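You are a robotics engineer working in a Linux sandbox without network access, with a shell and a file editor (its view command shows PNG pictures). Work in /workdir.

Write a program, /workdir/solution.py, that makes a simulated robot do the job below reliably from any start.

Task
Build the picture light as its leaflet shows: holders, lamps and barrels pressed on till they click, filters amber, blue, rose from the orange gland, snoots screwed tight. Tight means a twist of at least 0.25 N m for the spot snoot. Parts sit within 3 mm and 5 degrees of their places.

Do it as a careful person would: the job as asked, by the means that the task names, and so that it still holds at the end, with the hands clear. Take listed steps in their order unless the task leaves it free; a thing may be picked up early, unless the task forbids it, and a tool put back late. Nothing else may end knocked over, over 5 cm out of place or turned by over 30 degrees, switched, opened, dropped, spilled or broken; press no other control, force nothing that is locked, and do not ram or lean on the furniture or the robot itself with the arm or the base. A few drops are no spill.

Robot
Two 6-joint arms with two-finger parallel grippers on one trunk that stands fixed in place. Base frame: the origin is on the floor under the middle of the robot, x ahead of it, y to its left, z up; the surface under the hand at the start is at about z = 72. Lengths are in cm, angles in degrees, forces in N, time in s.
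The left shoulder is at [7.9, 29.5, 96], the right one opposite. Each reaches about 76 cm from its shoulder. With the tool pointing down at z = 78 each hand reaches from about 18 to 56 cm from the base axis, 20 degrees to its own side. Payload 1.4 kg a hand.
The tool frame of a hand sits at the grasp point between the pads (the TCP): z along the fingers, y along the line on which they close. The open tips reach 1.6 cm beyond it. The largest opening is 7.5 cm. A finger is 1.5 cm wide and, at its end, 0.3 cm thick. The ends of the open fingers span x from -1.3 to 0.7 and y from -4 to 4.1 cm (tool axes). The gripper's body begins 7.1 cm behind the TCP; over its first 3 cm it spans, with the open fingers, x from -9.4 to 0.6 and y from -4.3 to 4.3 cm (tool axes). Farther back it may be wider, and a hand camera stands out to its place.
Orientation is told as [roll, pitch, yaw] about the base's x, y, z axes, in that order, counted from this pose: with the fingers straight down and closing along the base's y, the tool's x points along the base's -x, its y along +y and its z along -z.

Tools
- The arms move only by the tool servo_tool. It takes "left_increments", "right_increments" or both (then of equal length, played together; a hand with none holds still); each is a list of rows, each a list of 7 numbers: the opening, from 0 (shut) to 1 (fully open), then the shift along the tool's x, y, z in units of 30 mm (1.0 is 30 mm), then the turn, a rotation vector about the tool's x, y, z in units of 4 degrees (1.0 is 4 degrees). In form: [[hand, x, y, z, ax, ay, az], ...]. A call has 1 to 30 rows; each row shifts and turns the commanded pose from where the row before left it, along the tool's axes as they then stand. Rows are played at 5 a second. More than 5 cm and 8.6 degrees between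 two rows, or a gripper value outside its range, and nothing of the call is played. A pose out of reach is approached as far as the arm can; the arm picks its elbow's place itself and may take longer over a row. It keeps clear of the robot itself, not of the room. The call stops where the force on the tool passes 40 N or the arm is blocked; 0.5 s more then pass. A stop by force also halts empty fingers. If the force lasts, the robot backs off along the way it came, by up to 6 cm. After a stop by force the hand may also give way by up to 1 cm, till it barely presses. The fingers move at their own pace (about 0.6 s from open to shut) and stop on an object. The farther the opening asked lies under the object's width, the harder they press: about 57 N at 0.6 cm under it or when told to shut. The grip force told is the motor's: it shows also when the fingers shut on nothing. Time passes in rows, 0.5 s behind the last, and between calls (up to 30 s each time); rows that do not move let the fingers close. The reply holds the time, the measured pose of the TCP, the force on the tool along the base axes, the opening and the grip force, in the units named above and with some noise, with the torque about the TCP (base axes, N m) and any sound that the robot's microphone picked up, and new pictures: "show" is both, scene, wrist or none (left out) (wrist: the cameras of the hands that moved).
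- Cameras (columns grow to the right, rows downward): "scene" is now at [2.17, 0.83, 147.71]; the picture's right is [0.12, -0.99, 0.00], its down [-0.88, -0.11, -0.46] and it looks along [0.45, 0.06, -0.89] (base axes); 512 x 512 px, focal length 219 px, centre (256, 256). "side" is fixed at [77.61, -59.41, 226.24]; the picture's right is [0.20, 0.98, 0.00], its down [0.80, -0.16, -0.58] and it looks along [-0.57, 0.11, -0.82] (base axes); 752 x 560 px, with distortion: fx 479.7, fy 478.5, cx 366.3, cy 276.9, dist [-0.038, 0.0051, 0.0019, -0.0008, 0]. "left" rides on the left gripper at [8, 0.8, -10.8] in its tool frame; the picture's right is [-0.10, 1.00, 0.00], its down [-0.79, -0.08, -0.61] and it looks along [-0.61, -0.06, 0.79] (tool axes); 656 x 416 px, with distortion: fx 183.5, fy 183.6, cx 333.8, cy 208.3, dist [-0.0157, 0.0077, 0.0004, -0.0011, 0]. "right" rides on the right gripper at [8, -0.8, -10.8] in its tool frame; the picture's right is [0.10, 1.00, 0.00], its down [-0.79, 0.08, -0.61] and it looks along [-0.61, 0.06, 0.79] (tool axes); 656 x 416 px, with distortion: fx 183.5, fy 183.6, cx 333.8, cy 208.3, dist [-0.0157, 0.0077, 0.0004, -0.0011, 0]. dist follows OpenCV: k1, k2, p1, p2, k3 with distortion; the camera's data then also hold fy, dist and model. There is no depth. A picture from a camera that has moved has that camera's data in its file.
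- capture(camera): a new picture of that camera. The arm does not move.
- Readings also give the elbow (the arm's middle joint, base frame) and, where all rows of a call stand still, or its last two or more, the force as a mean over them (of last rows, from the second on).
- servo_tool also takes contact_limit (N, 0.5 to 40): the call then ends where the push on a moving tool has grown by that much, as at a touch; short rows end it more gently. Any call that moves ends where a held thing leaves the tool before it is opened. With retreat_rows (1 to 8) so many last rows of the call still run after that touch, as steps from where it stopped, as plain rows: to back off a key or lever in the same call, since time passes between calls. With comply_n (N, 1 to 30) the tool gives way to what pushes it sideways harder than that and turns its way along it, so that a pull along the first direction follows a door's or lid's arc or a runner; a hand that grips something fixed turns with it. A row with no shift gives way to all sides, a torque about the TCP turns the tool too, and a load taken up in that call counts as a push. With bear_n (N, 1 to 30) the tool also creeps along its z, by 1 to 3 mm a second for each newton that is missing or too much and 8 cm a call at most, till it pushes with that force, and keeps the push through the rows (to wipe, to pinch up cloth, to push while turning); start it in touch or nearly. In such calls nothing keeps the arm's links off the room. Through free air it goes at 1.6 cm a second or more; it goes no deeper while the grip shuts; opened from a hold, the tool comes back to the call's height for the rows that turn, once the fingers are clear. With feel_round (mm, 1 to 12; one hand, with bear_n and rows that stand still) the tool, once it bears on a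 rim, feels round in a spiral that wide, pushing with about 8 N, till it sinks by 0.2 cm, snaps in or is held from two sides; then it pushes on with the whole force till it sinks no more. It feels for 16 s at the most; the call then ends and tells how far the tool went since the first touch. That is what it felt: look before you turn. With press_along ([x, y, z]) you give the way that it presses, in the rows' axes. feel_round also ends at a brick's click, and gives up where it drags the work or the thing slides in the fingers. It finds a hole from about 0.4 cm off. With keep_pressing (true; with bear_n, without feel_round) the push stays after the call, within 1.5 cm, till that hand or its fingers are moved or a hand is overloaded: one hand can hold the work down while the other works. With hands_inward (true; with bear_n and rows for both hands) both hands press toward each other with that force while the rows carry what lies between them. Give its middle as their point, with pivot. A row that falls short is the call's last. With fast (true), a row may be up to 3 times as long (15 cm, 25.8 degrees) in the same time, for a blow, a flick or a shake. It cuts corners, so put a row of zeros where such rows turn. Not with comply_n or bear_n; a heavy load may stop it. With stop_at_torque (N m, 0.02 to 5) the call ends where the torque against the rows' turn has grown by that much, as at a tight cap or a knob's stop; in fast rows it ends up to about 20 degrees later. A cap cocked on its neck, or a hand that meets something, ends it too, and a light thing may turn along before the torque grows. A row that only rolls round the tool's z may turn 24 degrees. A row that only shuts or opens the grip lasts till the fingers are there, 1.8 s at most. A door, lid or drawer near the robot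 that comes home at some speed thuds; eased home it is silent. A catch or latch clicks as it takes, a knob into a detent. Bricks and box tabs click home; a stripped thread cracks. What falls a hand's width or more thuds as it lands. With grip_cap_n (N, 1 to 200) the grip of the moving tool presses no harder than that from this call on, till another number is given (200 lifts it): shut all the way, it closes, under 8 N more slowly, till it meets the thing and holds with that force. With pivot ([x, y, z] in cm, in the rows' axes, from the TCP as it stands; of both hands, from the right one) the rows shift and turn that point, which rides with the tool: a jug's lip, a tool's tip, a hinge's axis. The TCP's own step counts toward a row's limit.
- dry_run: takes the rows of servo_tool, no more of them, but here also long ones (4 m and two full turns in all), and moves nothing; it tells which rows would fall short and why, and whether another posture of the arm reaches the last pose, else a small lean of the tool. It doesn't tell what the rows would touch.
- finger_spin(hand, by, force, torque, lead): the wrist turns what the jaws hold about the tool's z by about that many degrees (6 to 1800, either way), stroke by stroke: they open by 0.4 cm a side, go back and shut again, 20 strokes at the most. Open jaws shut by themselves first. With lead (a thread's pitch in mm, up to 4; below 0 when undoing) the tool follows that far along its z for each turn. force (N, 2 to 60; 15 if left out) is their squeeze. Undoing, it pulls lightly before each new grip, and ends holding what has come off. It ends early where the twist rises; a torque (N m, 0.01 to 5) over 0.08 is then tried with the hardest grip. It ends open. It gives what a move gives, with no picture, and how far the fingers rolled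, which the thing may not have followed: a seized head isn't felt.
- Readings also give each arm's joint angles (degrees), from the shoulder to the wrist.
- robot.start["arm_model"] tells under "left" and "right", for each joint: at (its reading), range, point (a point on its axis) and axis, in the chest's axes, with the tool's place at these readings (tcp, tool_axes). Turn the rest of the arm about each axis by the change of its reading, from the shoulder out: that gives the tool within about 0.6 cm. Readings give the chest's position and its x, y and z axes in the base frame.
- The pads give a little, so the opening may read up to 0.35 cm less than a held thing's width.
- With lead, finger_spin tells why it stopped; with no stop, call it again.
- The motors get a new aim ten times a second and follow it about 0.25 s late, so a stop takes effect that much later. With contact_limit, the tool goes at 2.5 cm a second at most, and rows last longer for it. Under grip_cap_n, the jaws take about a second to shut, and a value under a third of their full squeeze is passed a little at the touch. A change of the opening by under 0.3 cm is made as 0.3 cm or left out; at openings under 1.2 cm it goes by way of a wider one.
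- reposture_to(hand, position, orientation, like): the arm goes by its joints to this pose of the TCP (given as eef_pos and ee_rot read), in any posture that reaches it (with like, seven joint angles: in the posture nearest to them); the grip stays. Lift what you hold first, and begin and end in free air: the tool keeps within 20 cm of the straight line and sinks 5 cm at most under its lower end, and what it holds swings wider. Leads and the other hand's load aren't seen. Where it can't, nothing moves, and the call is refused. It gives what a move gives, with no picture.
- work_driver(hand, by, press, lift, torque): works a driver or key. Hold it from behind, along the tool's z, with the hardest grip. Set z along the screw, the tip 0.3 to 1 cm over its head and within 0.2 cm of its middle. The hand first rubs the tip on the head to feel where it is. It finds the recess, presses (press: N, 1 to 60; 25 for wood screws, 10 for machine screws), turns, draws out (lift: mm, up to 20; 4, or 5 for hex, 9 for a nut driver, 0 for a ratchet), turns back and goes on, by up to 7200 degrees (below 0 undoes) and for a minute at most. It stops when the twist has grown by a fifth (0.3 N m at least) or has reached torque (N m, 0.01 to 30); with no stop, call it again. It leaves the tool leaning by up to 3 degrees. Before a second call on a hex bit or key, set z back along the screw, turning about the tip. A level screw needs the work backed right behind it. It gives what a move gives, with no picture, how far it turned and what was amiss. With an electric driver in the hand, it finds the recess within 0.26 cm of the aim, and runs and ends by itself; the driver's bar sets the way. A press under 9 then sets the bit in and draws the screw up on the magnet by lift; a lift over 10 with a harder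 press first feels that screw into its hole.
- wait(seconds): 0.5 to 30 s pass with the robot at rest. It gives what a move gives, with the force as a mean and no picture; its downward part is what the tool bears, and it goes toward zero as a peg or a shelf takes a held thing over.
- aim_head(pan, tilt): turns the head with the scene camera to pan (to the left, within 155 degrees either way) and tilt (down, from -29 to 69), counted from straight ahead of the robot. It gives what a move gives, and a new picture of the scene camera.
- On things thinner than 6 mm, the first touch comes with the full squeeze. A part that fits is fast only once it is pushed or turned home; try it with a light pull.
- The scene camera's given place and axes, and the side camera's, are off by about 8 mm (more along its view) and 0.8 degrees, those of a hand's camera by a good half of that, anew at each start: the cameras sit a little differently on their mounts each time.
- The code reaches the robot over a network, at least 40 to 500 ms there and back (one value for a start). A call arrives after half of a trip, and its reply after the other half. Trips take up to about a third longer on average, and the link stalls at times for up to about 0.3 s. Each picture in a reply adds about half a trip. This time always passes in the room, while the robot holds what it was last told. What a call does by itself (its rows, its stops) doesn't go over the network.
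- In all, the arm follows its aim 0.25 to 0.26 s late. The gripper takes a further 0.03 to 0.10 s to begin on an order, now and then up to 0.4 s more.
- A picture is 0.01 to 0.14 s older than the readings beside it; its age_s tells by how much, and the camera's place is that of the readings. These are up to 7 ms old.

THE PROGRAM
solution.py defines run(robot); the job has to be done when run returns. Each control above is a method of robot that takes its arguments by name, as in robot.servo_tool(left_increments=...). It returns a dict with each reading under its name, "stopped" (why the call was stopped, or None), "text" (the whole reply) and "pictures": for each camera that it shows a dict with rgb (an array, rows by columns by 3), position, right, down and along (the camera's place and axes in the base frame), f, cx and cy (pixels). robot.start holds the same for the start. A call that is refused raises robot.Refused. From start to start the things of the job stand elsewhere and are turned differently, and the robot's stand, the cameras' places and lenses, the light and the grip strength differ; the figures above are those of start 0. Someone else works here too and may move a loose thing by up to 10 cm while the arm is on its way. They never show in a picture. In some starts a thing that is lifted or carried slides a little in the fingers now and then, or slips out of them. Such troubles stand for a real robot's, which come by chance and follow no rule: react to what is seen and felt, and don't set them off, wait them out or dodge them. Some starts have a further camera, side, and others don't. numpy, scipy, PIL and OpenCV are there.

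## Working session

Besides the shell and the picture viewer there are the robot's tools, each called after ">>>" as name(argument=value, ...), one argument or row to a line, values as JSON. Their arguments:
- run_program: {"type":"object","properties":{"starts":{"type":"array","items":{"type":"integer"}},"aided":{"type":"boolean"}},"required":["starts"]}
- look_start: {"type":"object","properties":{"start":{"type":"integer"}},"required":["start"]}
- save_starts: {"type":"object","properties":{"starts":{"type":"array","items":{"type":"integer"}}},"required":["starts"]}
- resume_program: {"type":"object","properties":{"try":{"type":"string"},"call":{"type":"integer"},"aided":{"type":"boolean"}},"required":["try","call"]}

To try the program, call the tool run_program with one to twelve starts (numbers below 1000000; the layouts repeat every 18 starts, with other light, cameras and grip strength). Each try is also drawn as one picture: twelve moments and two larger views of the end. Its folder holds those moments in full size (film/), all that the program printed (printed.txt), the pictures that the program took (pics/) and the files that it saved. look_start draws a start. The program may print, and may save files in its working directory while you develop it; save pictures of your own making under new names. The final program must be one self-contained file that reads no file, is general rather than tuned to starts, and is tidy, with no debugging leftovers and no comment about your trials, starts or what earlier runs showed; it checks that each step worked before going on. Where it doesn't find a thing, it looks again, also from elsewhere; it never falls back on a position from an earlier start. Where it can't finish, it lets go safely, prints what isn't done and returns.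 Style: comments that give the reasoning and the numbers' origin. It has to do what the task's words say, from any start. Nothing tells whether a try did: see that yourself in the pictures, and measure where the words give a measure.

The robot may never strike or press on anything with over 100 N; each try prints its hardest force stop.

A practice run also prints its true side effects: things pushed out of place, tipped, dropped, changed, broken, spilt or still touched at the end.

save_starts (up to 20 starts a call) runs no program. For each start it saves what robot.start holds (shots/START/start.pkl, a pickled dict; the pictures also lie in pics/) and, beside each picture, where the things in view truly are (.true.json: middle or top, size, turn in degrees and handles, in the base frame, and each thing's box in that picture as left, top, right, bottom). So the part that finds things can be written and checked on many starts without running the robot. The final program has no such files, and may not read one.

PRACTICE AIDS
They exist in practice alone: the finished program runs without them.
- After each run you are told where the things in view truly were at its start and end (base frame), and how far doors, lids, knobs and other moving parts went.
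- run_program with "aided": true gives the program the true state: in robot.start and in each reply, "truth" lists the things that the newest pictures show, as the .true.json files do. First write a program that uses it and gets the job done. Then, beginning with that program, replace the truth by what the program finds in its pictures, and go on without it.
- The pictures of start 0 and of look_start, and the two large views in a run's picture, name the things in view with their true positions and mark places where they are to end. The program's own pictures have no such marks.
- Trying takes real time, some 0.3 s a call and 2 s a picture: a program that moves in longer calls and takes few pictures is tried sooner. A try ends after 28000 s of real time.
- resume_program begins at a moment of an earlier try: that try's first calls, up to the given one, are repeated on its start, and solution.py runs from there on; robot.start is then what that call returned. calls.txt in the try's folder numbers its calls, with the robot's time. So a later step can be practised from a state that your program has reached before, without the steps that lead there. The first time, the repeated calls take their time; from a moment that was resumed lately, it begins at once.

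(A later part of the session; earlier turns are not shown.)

>>> run_program(
  starts=[96,97,98,99,100,101,102,103,104,105,106,107],
  aided=true,
)

```text
start 96: the program ran to its end; ended at 3076 s after 1477 calls; force stops 0; side effects: none; picture: runs/045_start96/film.png
truly, at the start (base frame, cm): ceiling bar middle [52.4, 0.2, 74.5], turned -90.0 degrees; amber filter middle [61.6, 0.6, 73.9], turned 171.0 degrees; blue filter middle [38.5, 10.0, 73.9], turned -108.0 degrees; rose filter middle [39.2, 29.7, 73.9], turned 13.0 degrees; lamp holder middle [40.3, -35.1, 76.3], turned -90.0 degrees; spot lamp middle [45.3, 19.2, 75.0], turned -11.0 degrees; spot barrel middle [40.4, -22.0, 75.7], turned 150.0 degrees; spot snoot middle [40.4, 40.2, 74.8], turned 71.0 degrees; lamp holder middle [49.4, -44.1, 73.9], turned -172.0 degrees; spot lamp middle [40.5, -0.7, 75.0], turned 15.0 degrees; spot barrel middle [49.9, -26.2, 75.7], turned -90.0 degrees; spot snoot middle [50.0, 33.8, 75.0], turned 180.0 degrees; lamp holder middle [65.5, -42.7, 74.3], turned -131.0 degrees; spot lamp middle [64.4, 18.2, 75.0], turned 33.0 degrees; spot barrel middle [37.4, -13.8, 75.7], turned 104.0 degrees; spot snoot middle [60.6, 36.0, 75.0], turned -140.0 degrees
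truly, at the end (base frame, cm): ceiling bar middle [52.4, 0.2, 74.5], turned -90.0 degrees; amber filter middle [52.4, 10.4, 84.7], turned -132.0 degrees; blue filter middle [52.4, -0.7, 84.7], turned -125.0 degrees; rose filter middle [52.3, -11.7, 84.7], turned 12.0 degrees; lamp holder middle [52.3, -11.7, 77.6], turned -91.0 degrees; spot lamp middle [52.3, -11.7, 81.4], turned -92.0 degrees; spot barrel middle [52.3, -11.7, 82.1], turned -133.0 degrees; spot snoot middle [52.3, -11.7, 85.6], turned -65.0 degrees; lamp holder middle [52.4, 10.4, 77.6], turned -91.0 degrees; spot lamp middle [52.4, -0.7, 81.4], turned 91.0 degrees; spot barrel middle [52.4, -0.7, 82.1], turned -70.0 degrees; spot snoot middle [39.4, 7.1, 75.0], turned 129.0 degrees; lamp holder middle [52.4, -0.7, 77.6], turned -90.0 degrees; spot lamp middle [52.4, 10.4, 81.4], turned 91.0 degrees; spot barrel middle [52.4, 10.4, 82.1], turned 140.0 degrees; spot snoot middle [39.5, 35.4, 75.0], turned -59.0 degrees

start 97: the program ran to its end; ended at 2043 s after 873 calls; force stops 0; side effects: none; picture: runs/045_start97/film.png
truly, at the start (base frame, cm): ceiling bar middle [51.0, 5.9, 74.5], turned -90.0 degrees; amber filter middle [52.2, -20.2, 73.9], turned 117.0 degrees; blue filter middle [61.0, -12.8, 73.9], turned 77.0 degrees; rose filter middle [34.4, 5.8, 73.9], turned -33.0 degrees; lamp holder middle [43.5, -38.3, 73.9], turned -7.0 degrees; spot lamp middle [42.5, -1.5, 75.0], turned 112.0 degrees; spot barrel middle [41.2, -15.2, 75.7], turned 28.0 degrees; spot snoot middle [34.7, 24.1, 75.0], turned -101.0 degrees; lamp holder middle [39.9, -23.4, 76.2], turned -20.0 degrees; spot lamp middle [63.2, 29.1, 75.0], turned -93.0 degrees; spot barrel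 middle [58.6, 3.0, 75.7], turned -88.0 degrees; spot snoot middle [44.0, 43.8, 75.0], turned -109.0 degrees; lamp holder middle [64.7, -38.9, 73.9], turned -97.0 degrees; spot lamp middle [42.0, 23.7, 75.0], turned -57.0 degrees; spot barrel middle [63.3, -22.5, 75.7], turned 78.0 degrees; spot snoot middle [62.3, 37.7, 75.0], turned -176.0 degrees
truly, at the end (base frame, cm): ceiling bar middle [51.0, 5.8, 74.5], turned -90.0 degrees; amber filter middle [51.0, 15.9, 84.7], turned 156.0 degrees; blue filter middle [51.0, 5.0, 84.7], turned 91.0 degrees; rose filter middle [50.9, -6.0, 84.7], turned -88.0 degrees; lamp holder middle [51.0, 4.9, 77.6], turned 89.0 degrees; spot lamp middle [50.9, -6.0, 81.5], turned 88.0 degrees; spot barrel middle [51.0, 4.9, 82.1], turned 61.0 degrees; spot snoot middle [50.9, -6.0, 85.6], turned -170.0 degrees; lamp holder middle [50.9, -6.0, 77.6], turned -91.0 degrees; spot lamp middle [51.0, 16.0, 81.4], turned -91.0 degrees; spot barrel middle [51.0, 16.0, 82.1], turned -88.0 degrees; spot snoot middle [51.0, 4.9, 85.6], turned -163.0 degrees; lamp holder middle [51.0, 16.0, 77.6], turned 89.0 degrees; spot lamp middle [51.0, 4.9, 81.4], turned -91.0 degrees; spot barrel middle [50.9, -6.0, 82.1], turned 60.0 degrees; spot snoot middle [51.0, 16.0, 85.6], turned 134.0 degrees

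start 98: the program ran to its end; ended at 2127 s after 949 calls; force stops 0; side effects: none; picture: runs/045_start98/film.png
truly, at the start (base frame, cm): ceiling bar middle [36.0, 10.9, 74.5], turned -90.0 degrees; amber filter middle [19.8, 14.0, 73.9], turned -179.0 degrees; blue filter middle [35.3, -11.9, 73.9], turned 178.0 degrees; rose filter middle [44.6, 21.8, 73.9], turned -157.0 degrees; lamp holder middle [19.8, -7.2, 76.2], turned 106.0 degrees; spot lamp middle [20.9, 24.0, 75.0], turned 12.0 degrees; spot barrel middle [45.1, 7.4, 75.7], turned 151.0 degrees; spot snoot middle [20.5, 47.1, 75.0], turned 131.0 degrees; lamp holder middle [45.0, -15.5, 76.2], turned -110.0 degrees; spot lamp middle [33.5, 36.0, 75.1], turned -90.0 degrees; spot barrel middle [42.6, -31.8, 75.2], turned 82.0 degrees; spot snoot middle [32.4, 51.3, 74.6], turned -31.0 degrees; lamp holder middle [48.6, -24.2, 76.2], turned 180.0 degrees; spot lamp middle [28.1, 31.6, 74.5], turned -175.0 degrees; spot barrel middle [44.0, -2.9, 75.7], turned -100.0 degrees; spot snoot middle [47.4, 43.3, 75.0], turned 128.0 degrees
truly, at the end (base frame, cm): ceiling bar middle [35.9, 10.9, 74.5], turned -90.0 degrees; blue filter middle [35.9, 9.9, 84.7], turned -161.0 degrees; rose filter middle [35.7, -1.0, 84.7], turned 173.0 degrees; lamp holder middle [36.0, 20.9, 77.6], turned 89.0 degrees; spot barrel middle [36.0, 20.9, 82.1], turned 164.0 degrees; spot snoot middle [36.0, 20.9, 85.6], turned 16.0 degrees; lamp holder middle [35.8, -1.0, 77.6], turned -91.0 degrees; spot lamp middle [35.9, 9.9, 81.4], turned -94.0 degrees; spot barrel middle [35.9, 9.9, 82.1], turned -130.0 degrees; spot snoot middle [35.7, -1.0, 85.6], turned -124.0 degrees; lamp holder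 middle [35.9, 9.9, 77.6], turned -91.0 degrees; spot barrel middle [35.8, -1.0, 82.1], turned -81.0 degrees; spot snoot middle [35.9, 9.9, 85.6], turned 102.0 degrees; shipping label middle [41.8, -46.8, 79.5], turned -90.0 degrees; fern stamp middle [30.0, -42.3, 73.2], turned -94.0 degrees; pastel box middle [19.0, -42.3, 73.1], turned -2.0 degrees

start 99: the program ran to its end; ended at 2652 s after 1180 calls; force stops 0; side effects: none; picture: runs/045_start99/film.png
truly, at the start (base frame, cm): ceiling bar middle [54.6, 1.8, 74.5], turned -92.0 degrees; amber filter middle [39.5, -14.9, 73.9], turned -96.0 degrees; blue filter middle [65.9, -14.3, 73.9], turned -70.0 degrees; rose filter middle [39.7, 9.6, 73.9], turned 74.0 degrees; lamp holder middle [38.3, -47.5, 75.0], turned -92.0 degrees; spot lamp middle [44.0, 23.6, 75.0], turned -17.0 degrees; spot barrel middle [39.7, -26.3, 75.7], turned -97.0 degrees; spot snoot middle [42.3, 37.4, 75.0], turned -132.0 degrees; lamp holder middle [58.5, -21.6, 76.2], turned -178.0 degrees; spot lamp middle [37.8, 23.5, 75.0], turned -18.0 degrees; spot barrel middle [43.6, -6.7, 75.7], turned 28.0 degrees; spot snoot middle [56.6, 36.6, 75.0], turned 124.0 degrees; lamp holder middle [49.0, -20.1, 76.2], turned -176.0 degrees; spot lamp middle [62.6, 12.8, 75.0], turned -164.0 degrees; spot barrel middle [63.8, 1.5, 75.7], turned -52.0 degrees; spot snoot middle [64.8, 19.9, 75.0], turned -12.0 degrees
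truly, at the end (base frame, cm): ceiling bar middle [54.6, 1.8, 74.5], turned -92.0 degrees; amber filter middle [54.9, 11.9, 84.7], turned -95.0 degrees; blue filter middle [54.6, 0.9, 84.7], turned -43.0 degrees; rose filter middle [54.2, -10.0, 84.7], turned 37.0 degrees; lamp holder middle [55.0, 11.8, 77.6], turned -93.0 degrees; spot lamp middle [55.0, 11.8, 81.4], turned -93.0 degrees; spot barrel middle [54.2, -10.1, 82.1], turned -94.0 degrees; spot snoot middle [54.6, 0.9, 85.6], turned 147.0 degrees; lamp holder middle [54.6, 0.9, 77.6], turned -93.0 degrees; spot lamp middle [54.2, -10.1, 81.5], turned -95.0 degrees; spot barrel middle [54.6, 0.9, 82.1], turned 17.0 degrees; spot snoot middle [54.2, -10.1, 85.6], turned 29.0 degrees; lamp holder middle [54.2, -10.1, 77.6], turned 87.0 degrees; spot lamp middle [54.6, 0.9, 81.4], turned 85.0 degrees; spot barrel middle [55.0, 11.8, 82.1], turned -74.0 degrees; spot snoot middle [55.0, 11.8, 85.6], turned -48.0 degrees

start 100: the program ran to its end; ended at 2229 s after 1131 calls; force stops 0; side effects: none; picture: runs/045_start100/film.png
truly, at the start (base frame, cm): ceiling bar middle [39.5, 7.9, 74.5], turned -90.0 degrees; amber filter middle [23.0, 6.9, 73.9], turned 177.0 degrees; blue filter middle [47.5, 18.7, 73.9], turned -180.0 degrees; rose filter middle [29.9, 2.5, 73.9], turned 20.0 degrees; lamp holder middle [25.0, -11.2, 76.2], turned -117.0 degrees; spot lamp middle [28.7, 23.9, 75.0], turned 149.0 degrees; spot barrel middle [51.1, -14.8, 75.7], turned 175.0 degrees; spot snoot middle [23.3, 41.5, 75.0], turned 145.0 degrees; lamp holder middle [41.2, -36.4, 73.9], turned -153.0 degrees; spot lamp middle [20.3, 32.7, 73.9], turned -180.0 degrees; spot barrel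 middle [52.2, -34.3, 75.2], turned 104.0 degrees; spot snoot middle [38.4, 44.4, 75.0], turned -76.0 degrees; lamp holder middle [46.7, -19.8, 75.1], turned -23.0 degrees; spot lamp middle [50.0, 24.9, 75.0], turned 95.0 degrees; spot barrel middle [47.8, 4.8, 75.7], turned -158.0 degrees; spot snoot middle [46.2, 41.6, 75.0], turned -180.0 degrees
truly, at the end (base frame, cm): ceiling bar middle [39.3, 8.1, 74.5], turned -90.0 degrees; amber filter middle [39.3, 18.1, 84.7], turned 169.0 degrees; blue filter middle [39.4, 7.3, 84.7], turned -178.0 degrees; rose filter middle [39.3, -3.7, 84.7], turned -51.0 degrees; lamp holder middle [39.4, -3.8, 77.6], turned -91.0 degrees; spot lamp middle [39.3, 7.2, 81.4], turned 92.0 degrees; spot barrel middle [39.4, -3.8, 82.1], turned -161.0 degrees; spot snoot middle [39.3, -3.8, 85.6], turned -60.0 degrees; lamp holder middle [39.3, 7.2, 77.6], turned -91.0 degrees; spot barrel middle [39.4, 7.2, 82.2], turned -86.0 degrees; spot snoot middle [39.3, 18.2, 85.6], turned -130.0 degrees; lamp holder middle [39.3, 18.1, 77.6], turned -91.0 degrees; spot lamp middle [39.3, 18.1, 81.4], turned 86.0 degrees; spot barrel middle [39.3, 18.2, 82.1], turned 161.0 degrees; spot snoot middle [39.4, 7.3, 85.6], turned 136.0 degrees; bag sealer plug middle [22.0, 65.3, 93.8], turned 180.0 degrees

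start 101: the program ran to its end; ended at 1956 s after 969 calls; force stops 0; side effects: none; picture: runs/045_start101/film.png
truly, at the start (base frame, cm): ceiling bar middle [43.9, -2.3, 74.5], turned -88.0 degrees; amber filter middle [32.4, -8.0, 73.9], turned -178.0 degrees; blue filter middle [29.7, -16.3, 73.9], turned -144.0 degrees; rose filter middle [31.7, 14.5, 73.9], turned 29.0 degrees; lamp holder middle [37.2, -45.3, 73.9], turned -8.0 degrees; spot lamp middle [31.3, 6.4, 75.0], turned 43.0 degrees; spot barrel middle [28.4, -29.4, 75.7], turned 45.0 degrees; spot snoot middle [30.5, 32.6, 75.0], turned -179.0 degrees; lamp holder middle [53.3, -23.8, 76.2], turned 130.0 degrees; spot lamp middle [40.6, 19.4, 75.0], turned 120.0 degrees; spot barrel middle [43.1, -24.3, 75.7], turned -160.0 degrees; spot snoot middle [40.0, 32.7, 75.0], turned -179.0 degrees; lamp holder middle [50.7, -36.1, 76.3], turned -89.0 degrees; spot lamp middle [52.5, 12.3, 75.0], turned -106.0 degrees; spot barrel middle [54.9, -8.3, 75.7], turned 50.0 degrees; spot snoot middle [52.7, 19.5, 75.0], turned 11.0 degrees
truly, at the end (base frame, cm): ceiling bar middle [43.9, -2.2, 74.5], turned -88.0 degrees; amber filter middle [43.6, 8.0, 84.7], turned -134.0 degrees; blue filter middle [43.9, -3.1, 84.7], turned -119.0 degrees; rose filter middle [44.2, -14.0, 84.7], turned -22.0 degrees; lamp holder middle [43.6, 7.9, 77.6], turned 91.0 degrees; spot lamp middle [44.2, -14.0, 81.4], turned -91.0 degrees; spot barrel middle [44.2, -14.0, 82.1], turned 1.0 degrees; spot snoot middle [44.2, -14.0, 85.6], turned 44.0 degrees; lamp holder middle [44.2, -14.0, 77.6], turned 90.0 degrees; spot lamp middle [43.6, 7.9, 81.4], turned 91.0 degrees; spot barrel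 middle [43.9, -3.1, 82.1], turned -158.0 degrees; spot snoot middle [43.6, 7.9, 85.6], turned 144.0 degrees; lamp holder middle [43.9, -3.1, 77.6], turned -89.0 degrees; spot lamp middle [43.9, -3.1, 81.4], turned -88.0 degrees; spot barrel middle [43.6, 7.9, 82.1], turned 31.0 degrees; spot snoot middle [43.9, -3.1, 85.6], turned 0.0 degrees

start 102: the program ran to its end; ended at 1952 s after 904 calls; force stops 0; side effects: none; picture: runs/045_start102/film.png
truly, at the start (base frame, cm): ceiling bar middle [44.9, 1.0, 74.5], turned -89.0 degrees; amber filter middle [55.2, 4.7, 73.9], turned 18.0 degrees; blue filter middle [27.9, -3.3, 73.9], turned -94.0 degrees; rose filter middle [35.6, 14.9, 73.9], turned 169.0 degrees; lamp holder middle [33.7, -34.7, 76.3], turned -89.0 degrees; spot lamp middle [56.6, 14.5, 75.0], turned -44.0 degrees; spot barrel middle [31.2, -24.7, 75.7], turned 172.0 degrees; spot snoot middle [31.8, 36.5, 75.0], turned -10.0 degrees; lamp holder middle [47.5, -49.9, 75.0], turned 109.0 degrees; spot lamp middle [28.8, 10.0, 75.0], turned 48.0 degrees; spot barrel middle [43.2, -24.1, 75.7], turned -35.0 degrees; spot snoot middle [40.8, 41.3, 74.7], turned -121.0 degrees; lamp holder middle [53.7, -25.8, 76.2], turned -103.0 degrees; spot lamp middle [56.5, 24.6, 75.0], turned -86.0 degrees; spot barrel middle [56.4, -17.2, 75.7], turned 49.0 degrees; spot snoot middle [54.7, 34.6, 75.0], turned -141.0 degrees
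truly, at the end (base frame, cm): ceiling bar middle [44.9, 0.9, 74.5], turned -89.0 degrees; amber filter middle [44.7, 11.1, 84.7], turned 50.0 degrees; blue filter middle [44.9, 0.1, 84.7], turned -68.0 degrees; rose filter middle [45.1, -10.9, 84.7], turned 129.0 degrees; lamp holder middle [45.1, -11.0, 77.6], turned -90.0 degrees; spot lamp middle [44.7, 11.0, 81.4], turned -89.0 degrees; spot barrel middle [44.7, 11.0, 82.1], turned -160.0 degrees; spot snoot middle [44.9, 0.0, 85.6], turned -107.0 degrees; lamp holder middle [44.7, 11.0, 77.6], turned 90.0 degrees; spot barrel middle [45.1, -11.0, 82.1], turned -26.0 degrees; spot snoot middle [45.1, -11.0, 85.6], turned 72.0 degrees; lamp holder middle [44.9, 0.0, 77.6], turned -90.0 degrees; spot lamp middle [44.9, 0.0, 81.4], turned -87.0 degrees; spot barrel middle [44.9, 0.0, 82.1], turned 73.0 degrees; spot snoot middle [44.7, 11.0, 85.6], turned 179.0 degrees; bag sealer plug middle [27.0, 60.3, 93.8], turned 180.0 degrees

start 103: the program ran to its end; ended at 1996 s after 887 calls; force stops 0; side effects: none; picture: runs/045_start103/film.png
truly, at the start (base frame, cm): ceiling bar middle [38.5, -3.4, 74.5], turned -93.0 degrees; amber filter middle [31.0, -2.8, 73.9], turned 9.0 degrees; blue filter middle [23.7, -12.5, 73.9], turned 44.0 degrees; rose filter middle [29.8, 16.7, 73.9], turned -92.0 degrees; lamp holder middle [24.8, -38.2, 76.3], turned -93.0 degrees; spot lamp middle [23.8, 26.3, 75.0], turned 52.0 degrees; spot barrel middle [23.0, -23.8, 75.7], turned 20.0 degrees; spot snoot middle [31.7, 32.5, 75.0], turned -95.0 degrees; lamp holder middle [34.2, -38.6, 76.3], turned -93.0 degrees; spot lamp middle [49.1, 33.6, 75.0], turned 42.0 degrees; spot barrel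 middle [39.9, -28.5, 75.7], turned -159.0 degrees; spot snoot middle [41.8, 28.1, 75.0], turned -5.0 degrees; lamp holder middle [44.4, -49.0, 73.9], turned 10.0 degrees; spot lamp middle [46.8, 21.3, 75.1], turned -93.0 degrees; spot barrel middle [47.6, -14.8, 75.7], turned 130.0 degrees; spot snoot middle [49.7, 8.3, 75.0], turned -39.0 degrees
truly, at the end (base frame, cm): ceiling bar middle [38.4, -3.4, 74.5], turned -93.0 degrees; amber filter middle [39.0, 6.8, 84.7], turned 24.0 degrees; blue filter middle [38.3, -4.3, 84.7], turned 85.0 degrees; rose filter middle [37.8, -15.3, 84.7], turned -129.0 degrees; lamp holder middle [38.4, -4.3, 77.6], turned -94.0 degrees; spot lamp middle [39.0, 6.7, 81.4], turned 88.0 degrees; spot barrel middle [37.8, -15.3, 82.1], turned -33.0 degrees; spot snoot middle [37.8, -15.3, 85.6], turned 114.0 degrees; lamp holder middle [37.8, -15.3, 77.6], turned -94.0 degrees; spot lamp middle [38.4, -4.3, 81.5], turned -93.0 degrees; spot barrel middle [39.0, 6.7, 82.1], turned -105.0 degrees; spot snoot middle [39.0, 6.7, 85.6], turned -43.0 degrees; lamp holder middle [39.0, 6.7, 77.6], turned 86.0 degrees; spot lamp middle [37.8, -15.3, 81.4], turned -95.0 degrees; spot barrel middle [38.4, -4.3, 82.1], turned 122.0 degrees; spot snoot middle [38.4, -4.4, 85.6], turned 121.0 degrees

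start 104: the program ran to its end; ended at 2312 s after 1062 calls; force stops 0; side effects: none; picture: runs/045_start104/film.png
truly, at the start (base frame, cm): ceiling bar middle [45.2, 0.9, 74.5], turned -89.0 degrees; amber filter middle [55.9, -11.4, 73.9], turned -169.0 degrees; blue filter middle [32.0, -7.0, 73.9], turned -155.0 degrees; rose filter middle [32.1, 4.8, 73.9], turned 67.0 degrees; lamp holder middle [29.6, -39.3, 76.2], turned -67.0 degrees; spot lamp middle [30.9, 17.8, 75.0], turned -66.0 degrees; spot barrel middle [32.8, -19.7, 75.7], turned -69.0 degrees; spot snoot middle [33.3, 37.4, 75.0], turned -2.0 degrees; lamp holder middle [45.4, -44.0, 73.9], turned -32.0 degrees; spot lamp middle [55.4, 43.5, 73.3], turned -168.0 degrees; spot barrel middle [38.2, -28.4, 75.7], turned -32.0 degrees; spot snoot middle [41.7, 40.7, 74.8], turned 90.0 degrees; lamp holder middle [57.4, -23.7, 76.2], turned -63.0 degrees; spot lamp middle [55.2, 12.3, 75.0], turned 106.0 degrees; spot barrel middle [56.5, 3.4, 75.7], turned -85.0 degrees; spot snoot middle [55.7, 19.6, 75.0], turned -95.0 degrees
truly, at the end (base frame, cm): ceiling bar middle [45.2, 0.9, 74.5], turned -89.0 degrees; amber filter middle [45.0, 10.9, 84.7], turned 158.0 degrees; blue filter middle [45.2, -0.1, 84.7], turned -111.0 degrees; rose filter middle [45.3, -11.0, 84.7], turned 25.0 degrees; lamp holder middle [45.4, -11.0, 77.6], turned -90.0 degrees; spot barrel middle [45.3, -11.1, 82.1], turned -80.0 degrees; spot snoot middle [45.2, -0.1, 85.6], turned -125.0 degrees; lamp holder middle [45.0, 10.9, 77.6], turned 90.0 degrees; spot lamp middle [45.4, -11.0, 81.5], turned 90.0 degrees; spot barrel middle [45.2, -0.1, 82.1], turned -7.0 degrees; spot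 snoot middle [45.3, -11.1, 85.6], turned -78.0 degrees; lamp holder middle [45.2, -0.1, 77.6], turned -90.0 degrees; spot barrel middle [45.0, 10.9, 82.1], turned -66.0 degrees; spot snoot middle [45.0, 10.9, 85.6], turned -113.0 degrees; bag sealer plug middle [27.0, 60.3, 93.8], turned 180.0 degrees; bag sealer cord middle [31.4, 63.7, 86.4]

start 105: the program ran to its end; ended at 2719 s after 1291 calls; force stops 0; side effects: none; picture: runs/045_start105/film.png
truly, at the start (base frame, cm): ceiling bar middle [35.6, -2.1, 74.5], turned -91.0 degrees; amber filter middle [47.0, -17.3, 73.9], turned -99.0 degrees; blue filter middle [19.2, -2.7, 73.9], turned -129.0 degrees; rose filter middle [47.6, 15.2, 73.9], turned -168.0 degrees; lamp holder middle [22.8, -37.2, 76.3], turned -91.0 degrees; spot lamp middle [25.2, 12.8, 75.0], turned 79.0 degrees; spot barrel middle [22.1, -24.4, 75.7], turned 128.0 degrees; spot snoot middle [24.4, 31.8, 75.0], turned 179.0 degrees; lamp holder middle [34.4, -56.5, 74.6], turned 169.0 degrees; spot lamp middle [29.3, 1.3, 75.0], turned 0.0 degrees; spot barrel middle [32.6, -24.2, 75.7], turned -47.0 degrees; spot snoot middle [33.2, 33.8, 75.0], turned 171.0 degrees; lamp holder middle [41.8, -37.6, 76.3], turned -91.0 degrees; spot lamp middle [35.8, 26.2, 75.0], turned -154.0 degrees; spot barrel middle [43.1, -28.2, 75.7], turned 118.0 degrees; spot snoot middle [42.2, 35.9, 75.0], turned 115.0 degrees
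truly, at the end (base frame, cm): ceiling bar middle [35.6, -2.1, 74.5], turned -91.0 degrees; amber filter middle [35.8, 8.0, 84.7], turned -97.0 degrees; rose filter middle [35.2, -14.0, 84.7], turned 157.0 degrees; lamp holder middle [35.6, -3.0, 77.6], turned -92.0 degrees; spot barrel middle [35.3, -14.0, 82.1], turned 173.0 degrees; spot snoot middle [35.5, -3.0, 85.6], turned 32.0 degrees; lamp holder middle [35.3, -14.0, 77.6], turned 89.0 degrees; spot barrel middle [35.5, -3.0, 82.1], turned -72.0 degrees; spot snoot middle [36.6, 32.9, 75.0], turned 134.0 degrees; lamp holder middle [35.8, 8.0, 77.6], turned -92.0 degrees; spot lamp middle [35.8, 8.0, 81.4], turned -90.0 degrees; spot barrel middle [35.8, 8.0, 82.1], turned 168.0 degrees; spot snoot middle [35.8, 8.0, 85.6], turned 68.0 degrees; leaflet middle [62.4, 17.0, 85.3], turned -90.0 degrees; pastel box middle [19.0, -57.3, 73.1], turned -2.0 degrees; fern stamp middle [29.9, -57.4, 73.2], turned -95.0 degrees

start 106: the program ran to its end; ended at 1903 s after 877 calls; force stops 0; side effects: none; picture: runs/045_start106/film.png
truly, at the start (base frame, cm): ceiling bar middle [40.7, 6.0, 74.5], turned -92.0 degrees; amber filter middle [28.6, 1.8, 73.9], turned -167.0 degrees; blue filter middle [26.0, -9.6, 73.9], turned 64.0 degrees; rose filter middle [49.9, 1.4, 73.9], turned -96.0 degrees; lamp holder middle [27.7, -29.0, 76.3], turned -92.0 degrees; spot lamp middle [30.6, 22.8, 75.0], turned -72.0 degrees; spot barrel middle [30.3, -20.5, 75.7], turned -17.0 degrees; spot snoot middle [26.8, 38.8, 75.0], turned -157.0 degrees; lamp holder middle [51.5, -7.5, 76.2], turned 46.0 degrees; spot lamp middle [31.4, 13.9, 75.0], turned -155.0 degrees; spot barrel middle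 [37.4, -20.3, 75.7], turned -92.0 degrees; spot snoot middle [40.2, 46.0, 74.8], turned -32.0 degrees; lamp holder middle [54.7, -38.3, 73.9], turned 149.0 degrees; spot lamp middle [46.3, 35.5, 75.0], turned -117.0 degrees; spot barrel middle [46.8, -16.3, 75.7], turned -146.0 degrees; spot snoot middle [49.2, 12.2, 75.0], turned -20.0 degrees
truly, at the end (base frame, cm): ceiling bar middle [40.7, 6.0, 74.5], turned -92.0 degrees; rose filter middle [40.3, -5.9, 84.7], turned -145.0 degrees; lamp holder middle [40.3, -5.9, 77.6], turned -93.0 degrees; spot lamp middle [40.7, 5.2, 81.4], turned -95.0 degrees; spot barrel middle [41.1, 16.1, 82.1], turned 2.0 degrees; spot snoot middle [40.7, 5.2, 85.6], turned 98.0 degrees; lamp holder middle [40.7, 5.2, 77.6], turned 87.0 degrees; spot lamp middle [40.3, -5.9, 81.5], turned 86.0 degrees; spot barrel middle [40.7, 5.2, 82.1], turned -55.0 degrees; spot snoot middle [40.2, -5.9, 85.6], turned 124.0 degrees; lamp holder middle [41.1, 16.1, 77.6], turned -93.0 degrees; spot lamp middle [41.1, 16.1, 81.4], turned -91.0 degrees; spot barrel middle [40.3, -5.9, 82.1], turned -107.0 degrees; spot snoot middle [41.1, 16.2, 85.6], turned -56.0 degrees; bag sealer plug middle [22.0, 65.3, 93.8], turned 180.0 degrees; pastel box middle [24.0, -47.3, 73.1], turned -2.0 degrees

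start 107: the program ran to its end; ended at 2052 s after 913 calls; force stops 0; side effects: none; picture: runs/045_start107/film.png
truly, at the start (base frame, cm): ceiling bar middle [46.0, 10.9, 74.5], turned -90.0 degrees; amber filter middle [29.7, 9.8, 73.9], turned -45.0 degrees; blue filter middle [38.1, -1.8, 73.9], turned 19.0 degrees; rose filter middle [34.0, 19.9, 73.9], turned -90.0 degrees; lamp holder middle [30.1, -34.7, 74.6], turned -97.0 degrees; spot lamp middle [30.2, 45.9, 75.0], turned -153.0 degrees; spot barrel middle [38.5, -12.4, 75.7], turned -46.0 degrees; spot snoot middle [35.5, 27.9, 75.0], turned -62.0 degrees; lamp holder middle [40.2, -34.3, 74.6], turned 92.0 degrees; spot lamp middle [57.1, 30.4, 75.0], turned 102.0 degrees; spot barrel middle [54.7, -31.5, 75.3], turned 22.0 degrees; spot snoot middle [41.6, 47.3, 75.0], turned 120.0 degrees; lamp holder middle [57.9, -5.6, 76.2], turned -108.0 degrees; spot lamp middle [54.2, 11.5, 75.0], turned 34.0 degrees; spot barrel middle [51.4, -18.1, 75.7], turned -125.0 degrees; spot snoot middle [51.6, 42.1, 75.0], turned 153.0 degrees
truly, at the end (base frame, cm): ceiling bar middle [45.9, 10.9, 74.5], turned -90.0 degrees; amber filter middle [45.9, 21.0, 84.7], turned 13.0 degrees; blue filter middle [45.9, 10.0, 84.7], turned -14.0 degrees; rose filter middle [45.7, -1.0, 84.7], turned -122.0 degrees; lamp holder middle [45.9, 21.0, 77.6], turned -91.0 degrees; spot lamp middle [45.9, 21.0, 81.4], turned 89.0 degrees; spot barrel middle [45.9, 21.0, 82.1], turned 5.0 degrees; spot snoot middle [45.9, 10.0, 85.6], turned -77.0 degrees; lamp holder middle [45.9, 10.0, 77.6], turned 89.0 degrees; spot lamp middle [45.8, -1.0, 81.5], turned 92.0 degrees; spot barrel middle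 [45.9, 10.0, 82.1], turned -170.0 degrees; spot snoot middle [45.9, 21.0, 85.6], turned 58.0 degrees; lamp holder middle [45.8, -1.0, 77.6], turned -91.0 degrees; spot lamp middle [45.9, 10.0, 81.4], turned 87.0 degrees; spot barrel middle [45.8, -1.0, 82.1], turned -101.0 degrees; spot snoot middle [45.8, -1.0, 85.6], turned 89.0 degrees
```

```bash
cd /workdir; for s in 96 97 98 99 100 101 102 103 104 105 106 107; do echo "== $s: $(grep -c TROUBLE runs/045_start$s/out.txt)"; grep -E "TROUBLE|GAVE" runs/045_start$s/out.txt | cut -c1-150 | head -14; tail -1 runs/045_start$s/out.txt | cut -c1-150; done
```

```text
== 96: 9
[170 391s] TROUBLE a straight way leaves the arm's reach 
[175 408s] TROUBLE a straight way leaves the arm's reach 
[281 618s] TROUBLE the holder does not find its socket 
[592 1258s] TROUBLE the lamp does not find its socket 
[663 1398s] TROUBLE stopped in row 6 (right hand): the held thing left the tool; the commanded pose is now the measured one 
[945 1944s] TROUBLE no hand can get at the snoot 
[1104 2318s] TROUBLE no hand can get at the snoot 
[1130 2374s] TROUBLE no hand can get at the snoot 
[1157 2436s] TROUBLE no hand can get at the snoot 
[1469 3064s] GAVE UP snoot
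[1477 3076s] real 5545 cpu 529
== 97: 0
[873 2043s] real 4764 cpu 246
== 98: 1
[610 1228s] TROUBLE the snoot is not where it was 
[949 2127s] real 4362 cpu 227
== 99: 3
[224 477s] TROUBLE stopped in row 8 (right hand): the held thing left the tool; the commanded pose is now the measured one 
[387 818s] TROUBLE the lamp does not find its socket 
[712 1464s] TROUBLE the blue does not lie as it should on its barrel 
[1180 2652s] real 5702 cpu 292
== 100: 2
[381 702s] TROUBLE no hand can get at the lamp 
[426 783s] TROUBLE the lamp is not where it was 
[1131 2229s] real 4852 cpu 321
== 101: 3
[148 265s] TROUBLE a straight way leaves the arm's reach 
[153 292s] TROUBLE a straight way leaves the arm's reach 
[430 799s] TROUBLE the barrel does not pass over its lamp 
[969 1956s] real 4280 cpu 247
== 102: 1
[142 254s] TROUBLE the holder is not where it was 
[904 1952s] real 4163 cpu 269
== 103: 1
[401 838s] TROUBLE the barrel is not where it was 
[887 1996s] real 4128 cpu 243
== 104: 2
[618 1196s] TROUBLE the blue does not find its socket 
[838 1718s] TROUBLE the snoot does not find its barrel 
[1062 2312s] real 5201 cpu 289
== 105: 3
[179 348s] TROUBLE the holder does not find its socket 
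[249 511s] TROUBLE no clear way leads there 
[861 1903s] TROUBLE the snoot is not where it was 
[1291 2719s] GAVE UP snoot
[1291 2719s] real 5101 cpu 361
== 106: 4
[171 330s] TROUBLE something lies under the holder 
[176 337s] TROUBLE something lies under the holder 
[196 377s] TROUBLE the holder is not where it was 
[402 808s] TROUBLE the barrel is not where it was 
[877 1903s] real 4110 cpu 274
== 107: 1
[131 265s] TROUBLE the holder is not where it was 
[913 2052s] real 4311 cpu 311
```

```bash
cd /workdir; awk '{print}' runs/045_start96/out.txt | sed -n '/^\[8[5-9][0-9] /,$p' | cut -c1-190 | head -150
```

```text
[854 1752s] socket fits [(np.float64(1.0), np.float64(0.2), np.float64(0.06)), (np.float64(0.49), np.float64(13.0), np.float64(0.17))]
[854 1752s] INSPECT blue 0.83 0.06 0.2 3 
[854 1752s] CHECKPOINT n11 call 854
[854 1752s] FETCH rose [40.43 28.19 74.05] tilt 0 slot 2 left cost 3.3 lean 5.0 width 4.6
[860 1768s] round [0.63 0.94]
[860 1768s] seen 1 0.54 [ 0.13 -0.04 -0.03] [ 0.05  0.02 -0.  ]
[861 1772s] reach [ 0.2   0.2  -0.03] step [-0.01  2.47  0.   -1.88  0.    0.01] lag [ 0.18  1.1   0.16 -0.58  0.33  0.11] lean [ 0.08 -1.97  0.09]
[862 1774s] width 4.51
[864 1776s] held rose [0.83 0.98] lean 8.6 moved [ 0.24  0.11 -0.01]
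[864 1776s] round [0.65 0.94]
[864 1776s] stop? 3.2 inf [39.72  5.39 73.2 ] 0
[868 1781s] held rose [1.06 1.03] lean 8.6 moved [0.   0.02 0.04]
[868 1781s] round [0.86 0.91]
[869 1785s] put down [-0.08  0.09  0.35]
[872 1790s] round [0.9  0.92]
[872 1790s] seen 1 0.53 [ 0.1  -0.16 -0.  ] [ 0.01  0.   -0.  ]
[872 1790s] FETCH rose [39.74  5.31 73.9 ] tilt 0 slot 2 right cost 0.6 lean 25.0 width 4.6
[878 1801s] round [0.99 0.97]
[878 1801s] seen 1 0.52 [-0.1   0.02  0.04] [ 0.07 -0.03 -0.  ]
[879 1806s] reach [-0.07 -0.07  0.  ] step [ 0.02  2.04  0.   -1.7  -0.01 -0.02] lag [-0.33  1.4  -0.13 -0.84 -0.63 -0.  ] lean [ 0.95 -0.9   0.03]
[880 1808s] width 4.51
[882 1810s] held rose [1.15 1.08] lean 26.4 moved [-0.06 -0.07  0.03]
[882 1810s] round [0.87 0.91]
[882 1810s] MOUNT rose 2 cost 0.2 spin 100
[886 1814s] held rose [1.13 1.06] lean 26.5 moved [0.01 0.03 0.02]
[886 1814s] bar 0.91
[886 1814s] stack 0.95 [ 0.35 -0.17  0.64] [ 0.   -0.26  0.06]
[886 1814s] hover 0.57 sunk 0.42 in-area mm2 9.44 [ 0.  0. -0.]
[888 1819s] held rose [1.15 1.08] lean 26.5 moved [ 0.   -0.01  0.  ]
[888 1819s] bar 0.99
[888 1819s] stack 0.75 [ 0.55 -0.3   0.76] [0.06 0.06 0.01]
[892 1827s] peck 0 aim [ 0.  0. -0.] reached [ 0.14 -0.02 -0.79] chance 0.24 
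[896 1834s] peck 1 aim [ 1.6   0.8  -0.46] reached [ 1.4   0.15 -4.05] chance 0.85 
[897 1837s] straight [-0.68  0.38  0.  ] [0.16 0.1  0.19] [5.16 1.93 5.89]
[908 1855s] socket fits [(np.float64(0.98), np.float64(0.5), np.float64(0.05)), (np.float64(0.51), np.float64(12.7), np.float64(0.3))]
[908 1855s] INSPECT rose 0.8 0.05 0.5 3 
[908 1855s] CHECKPOINT n12 call 908
[908 1855s] FETCH snoot [42.05 38.67 74.7 ] tilt 25 slot 0 left cost 11.7 lean 45.0 width 5.58
[914 1871s] round [1.   0.89]
[914 1871s] seen 1 0.56 [ 0.15  0.11 -0.01] [ 0.08 -0.   -2.53]
[915 1876s] reach [ 0.27 -0.05 -0.02] step [-0.    2.39  0.   -1.91  0.    0.  ] lag [-0.31  1.06  0.13 -0.24 -0.36 -0.5 ] lean [-0.04 -1.26 -0.22]
[916 1877s] width 5.56
[918 1880s] held snoot [0.99 0.9 ] lean 44.8 moved [ 0.15 -0.06 -0.05]
[918 1880s] round [1.   0.86]
[918 1880s] stop? 8.7 10.6 [ 39.02 -12.6   73.8 ] 0
[923 1892s] held snoot [0.98 0.89] lean 44.7 moved [-0.01 -0.02 -0.  ]
[923 1892s] round [0.63 0.51]
[924 1896s] put down [-0.16  0.15 -0.29]
[927 1901s] round [0.79 0.76]
[927 1901s] seen 1 0.68 [ 0.21 -0.2  -0.08] [ 0.04  0.05 -0.  ]
[927 1901s] FETCH snoot [51.34 31.89 74.84] tilt 0 slot 0 left cost 5.2 lean 5.0 width 5.58
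[931 1914s] round [0.84 0.98]
[931 1914s] seen 1 0.44 [ 0.16 -0.02 -0.03] [-0.02 -0.02  0.  ]
[932 1918s] reach [0.29 0.1  0.24] step [-0.    1.65  0.   -1.31  0.    0.  ] lag [-0.37  1.44  0.02 -0.21  0.51 -0.38] lean [ 0.14 -0.56 -0.23]
[933 1923s] reach [0.17 0.04 0.23] step [-0.    1.27  0.   -1.01  0.    0.  ] lag [-0.05  1.64 -0.08 -0.28 -0.03  0.37] lean [ 0.01 -0.33  0.37]
[934 1928s] reach [0.04 0.11 0.  ] step [-0.    1.27  0.   -1.01  0.    0.  ] lag [-0.08  1.37  0.11 -0.46 -0.06 -0.62] lean [0.06 0.07 0.09]
[935 1930s] width 5.63
[937 1932s] held snoot [1.15 1.08] lean 4.6 moved [-0.15  0.07  0.03]
[937 1932s] round [0.84 0.99]
[937 1932s] stop? 4.7 inf [46.82 33.64 73.2 ] 0
[941 1935s] held snoot [1.15 1.08] lean 4.5 moved [-0.01 -0.01  0.03]
[941 1935s] round [0.79 0.88]
[942 1940s] put down [-0.15 -0.06 -0.18]
[945 1944s] round [0.85 0.9 ]
[945 1944s] seen 1 0.51 [-0.23  0.13 -0.08] [-0.01 -0.07 -0.  ]
[945 1944s] FETCH snoot [62.11 33.64 74.73] tilt 0 slot 0 left cost inf lean -175.0 width 5.58
[945 1944s] TROUBLE no hand can get at the snoot 
[955 1964s] socket fits [(np.float64(0.16), np.float64(0.1), np.float64(0.23)), (np.float64(0.17), np.float64(13.0), np.float64(0.57))]
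[955 1964s] on socket? 0 0.16
[955 1964s] socket fits [(np.float64(0.04), np.float64(0.0), np.float64(0.83)), (np.float64(0.05), np.float64(13.0), np.float64(0.58))]
[955 1964s] on socket? 1 0.04
[955 1964s] socket fits [(np.float64(0.14), np.float64(0.0), np.float64(0.31)), (np.float64(0.19), np.float64(13.0), np.float64(0.61))]
[955 1964s] on socket? 2 0.43
[955 1964s] FETCH snoot [ 39.07 -12.65  74.92] tilt 0 slot 0 right cost 5.1 lean -5.0 width 5.58
[961 1981s] round [0.86 0.95]
[961 1981s] seen 1 0.52 [-0.01  0.11 -0.  ] [-0.02 -0.   -0.  ]
[962 1986s] reach [ 0.03  0.01 -0.06] step [ 0.02  2.02  0.   -1.68  0.   -0.02] lag [-0.24  1.41 -0.18 -0.41 -0.79 -0.36] lean [ 1.21 -1.52 -0.44]
[963 1988s] width 5.63
[965 1990s] held snoot [1.15 1.08] lean -3.4 moved [ 0.   -0.08 -0.01]
[965 1990s] round [0.87 0.95]
[965 1990s] stop? 4.7 inf [ 39.02 -12.6   73.2 ] 0
[969 1992s] held snoot [1.15 1.08] lean -3.4 moved [ 0.  0. -0.]
[969 1992s] round [0.91 1.  ]
[970 1997s] put down [ 0.09  0.04 -0.06]
[973 2001s] round [0.85 1.  ]
[973 2001s] seen 1 0.56 [ 0.33 -0.04 -0.02] [-0.03  0.02 -0.  ]
[973 2001s] FETCH snoot [ 39.43 -12.59  74.98] tilt 0 slot 2 right cost 1.0 lean 25.0 width 5.58
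[977 2008s] round [0.83 0.84]
[977 2008s] seen 1 0.66 [-0.01 -0.05 -0.06] [0.02 0.01 0.  ]
[978 2013s] reach [-0.07 -0.07 -0.23] step [ 0.02  2.48  0.   -2.09 -0.01 -0.01] lag [ 0.34  1.09 -0.27 -0.07 -0.65  0.36] lean [ 0.25 -0.67  0.3 ]
[979 2015s] width 5.63
[981 2017s] held snoot [1.09 1.04] lean 25.7 moved [ 0.04 -0.08  0.  ]
[981 2017s] round [0.79 0.78]
[981 2017s] MOUNT snoot 2 cost 0.2 spin 230
[985 2021s] held snoot [1.12 1.05] lean 26.1 moved [0.01 0.02 0.05]
[985 2021s] bar 0.89
[985 2021s] stack 0.99 [ 0.37 -0.34  0.54] [ 0.01 -0.22  0.01]
[985 2021s] hover 1.67 sunk 0.42 in-area mm2 4.96 [0. 0. 0.]
[987 2024s] held snoot [1.15 1.08] lean 26.3 moved [-0.01 -0.    0.  ]
[987 2024s] bar 0.99
[987 2024s] stack 0.96 [ 0.3  -0.24  0.41] [0.03 0.   0.01]
[990 2031s] snoot down [0.23 0.1  1.52] 1.52(1.6 t5 b0)
[992 2038s] straight [-1.02 -0.01  0.  ] [-0.19 -0.1   0.79] [5.5  1.54 5.5 ]
[993 2040s] straight [-0.83 -0.17  0.  ] [-0.16 -0.09  0.66] [-3.9  -2.24  6.24]
[993 2040s] snoot 0.66(0.8 t1 b1)
[994 2045s] snoot 0.36(0.3 t1 b1)
[994 2045s] snoot 0.36(0.3 t1 b1)
[994 2045s] snoot end 0.36(0.3 t1 b1)
[1005 2063s] socket fits [(np.float64(0.94), np.float64(0.6), np.float64(0.23)), (np.float64(0.56), np.float64(12.3), np.float64(0.32))]
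[1005 2063s] INSPECT snoot 0.82 0.23 0.6 3 
[1005 2063s] sweep 4.6 right 25 70 -50
[1009 2067s] round [0.97 0.96]
[1010 2072s] reach [-0.22 -0.04 -0.02] step [-0.    1.66  0.   -0.62  0.    0.  ] lag [ 0.33  1.88 -0.15  0.12  0.54 -0.28] lean [ 0.07  0.1  -0.36]
[1014 2085s] stroke 120 0.15 [-5.27 -3.48  4.93]  bar74.5 y-90
[1022 2108s] stroke 239 0.12 [-5.88 -3.71  4.79]  bar74.5 y-90 der77.6 y-90 rel82.1 y-129 oot85.8 y63
[1029 2126s] stroke 359 0.14 [-5.84 -3.69  4.53]  bar74.5 y-90 der77.6 y-90 rel82.1 y-129 oot85.8 y-59
[1036 2143s] stroke 479 0.15 [-5.53 -3.52  4.74]  bar74.5 y-90 der77.6 y-91 rel82.1 y-129 oot85.7 y-179
[1043 2161s] stroke 598 0.15 [-4.42 -2.64  4.69]  bar74.5 y-90 der77.6 y-91 rel82.1 y-129 oot85.7 y62
[1050 2178s] stroke 717 0.12 [-5.2  -2.85  5.23]  bar74.5 y-90 der77.6 y-91 rel82.1 y-130 oot85.7 y-57
[1054 2192s] stroke 837 0.14 [-5.08 -3.73  4.27]  bar74.5 y-90 der77.6 y-91 rel82.1 y-130 oot85.6 y-177
[1060 2219s] stroke 957 0.13 [-5.49 -3.85  3.89]  bar74.5 y-90 der77.6 y-91 rel82.1 y-130 oot85.6 y63
[1069 2250s] stroke 1075 0.34 [-5.49 -3.53  4.02]  bar74.5 y-90 der77.6 y-92 rel82.1 y-130 oot85.6 y-56
[1076 2264s]   | servo_tool stopped in row 5 (right hand): the torque grew by the amount asked; the commanded pose is now the measured one
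[1083 2274s] draw [0.07 0.38 0.38 0.4  0.39]  bar74.5 y-90 der77.6 y-92 rel82.1 y-133 oot85.6 y-65
[1083 2274s] stroke 1085 0.53 [6.51 0.96 5.71]  bar74.5 y-90 der77.6 y-92 rel82.1 y-133 oot85.6 y-65
[1086 2281s] CHECKPOINT n13 call 1086
[1086 2281s] FETCH snoot [46.45 33.71 74.92] tilt 0 slot 0 left cost 5.0 lean 5.0 width 5.58
[1092 2295s] round [0.86 0.92]
[1092 2295s] seen 1 0.42 [ 0.11 -0.02 -0.04] [-0.04 -0.01  0.  ]
[1093 2300s] reach [ 0.07  0.04 -0.2 ] step [-0.    2.06  0.   -1.63  0.    0.  ] lag [-0.05  0.95  0.31 -0.42  0.54  0.28] lean [ 0.09 -0.74  0.47]
[1094 2302s] width 5.63
[1096 2304s] held snoot [1.15 1.08] lean 5.5 moved [-0.2   0.05  0.06]
[1096 2304s] round [0.81 0.89]
[1096 2304s] stop? 4.9 inf [39.72  5.39 73.2 ] 0
[1100 2310s] held snoot [1.15 1.08] lean 5.5 moved [-0.01  0.    0.05]
[1100 2310s] round [0.84 0.94]
[1101 2314s] put down [-0.05 -0.14  0.01]
[1104 2318s] round [0.92 0.96]
[1104 2318s] seen 1 0.58 [-0.01 -0.03 -0.04] [-0.12 -0.03  0.  ]
[1104 2318s] FETCH snoot [61.96 33.68 74.8 ] tilt 0 slot 0 left cost inf lean -175.0 width 5.58
[1104 2318s] TROUBLE no hand can get at the snoot 
[1114 2339s] socket fits [(np.float64(0.19), np.float64(0.1), np.float64(0.76)), (np.float64(0.21), np.float64(12.8), np.float64(0.56))]
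[1114 2339s] on socket? 0 0.16
[1114 2339s] socket fits [(np.float64(0.0), np.float64(0.0), np.float64(0.86)), (np.float64(0.05), np.float64(13.0), np.float64(0.5))]
[1114 2339s] on socket? 1 0.06
[1114 2339s] FETCH snoot [39.66  5.23 74.96] tilt 0 slot 0 left cost 5.0 lean 5.0 width 5.58
[1118 2352s] round [0.91 0.96]
[1118 2352s] seen 1 0.54 [ 0.01 -0.03 -0.03] [-0.06 -0.01  0.  ]
[1119 2358s] reach [-0.05 -0.01  0.12] step [-0.02  2.07  0.   -1.64  0.    0.02] lag [ 0.36  1.27  0.11 -0.8  -0.55 -0.48] lean [-0.34 -0.38 -0.24]
[1120 2359s] width 5.63
```

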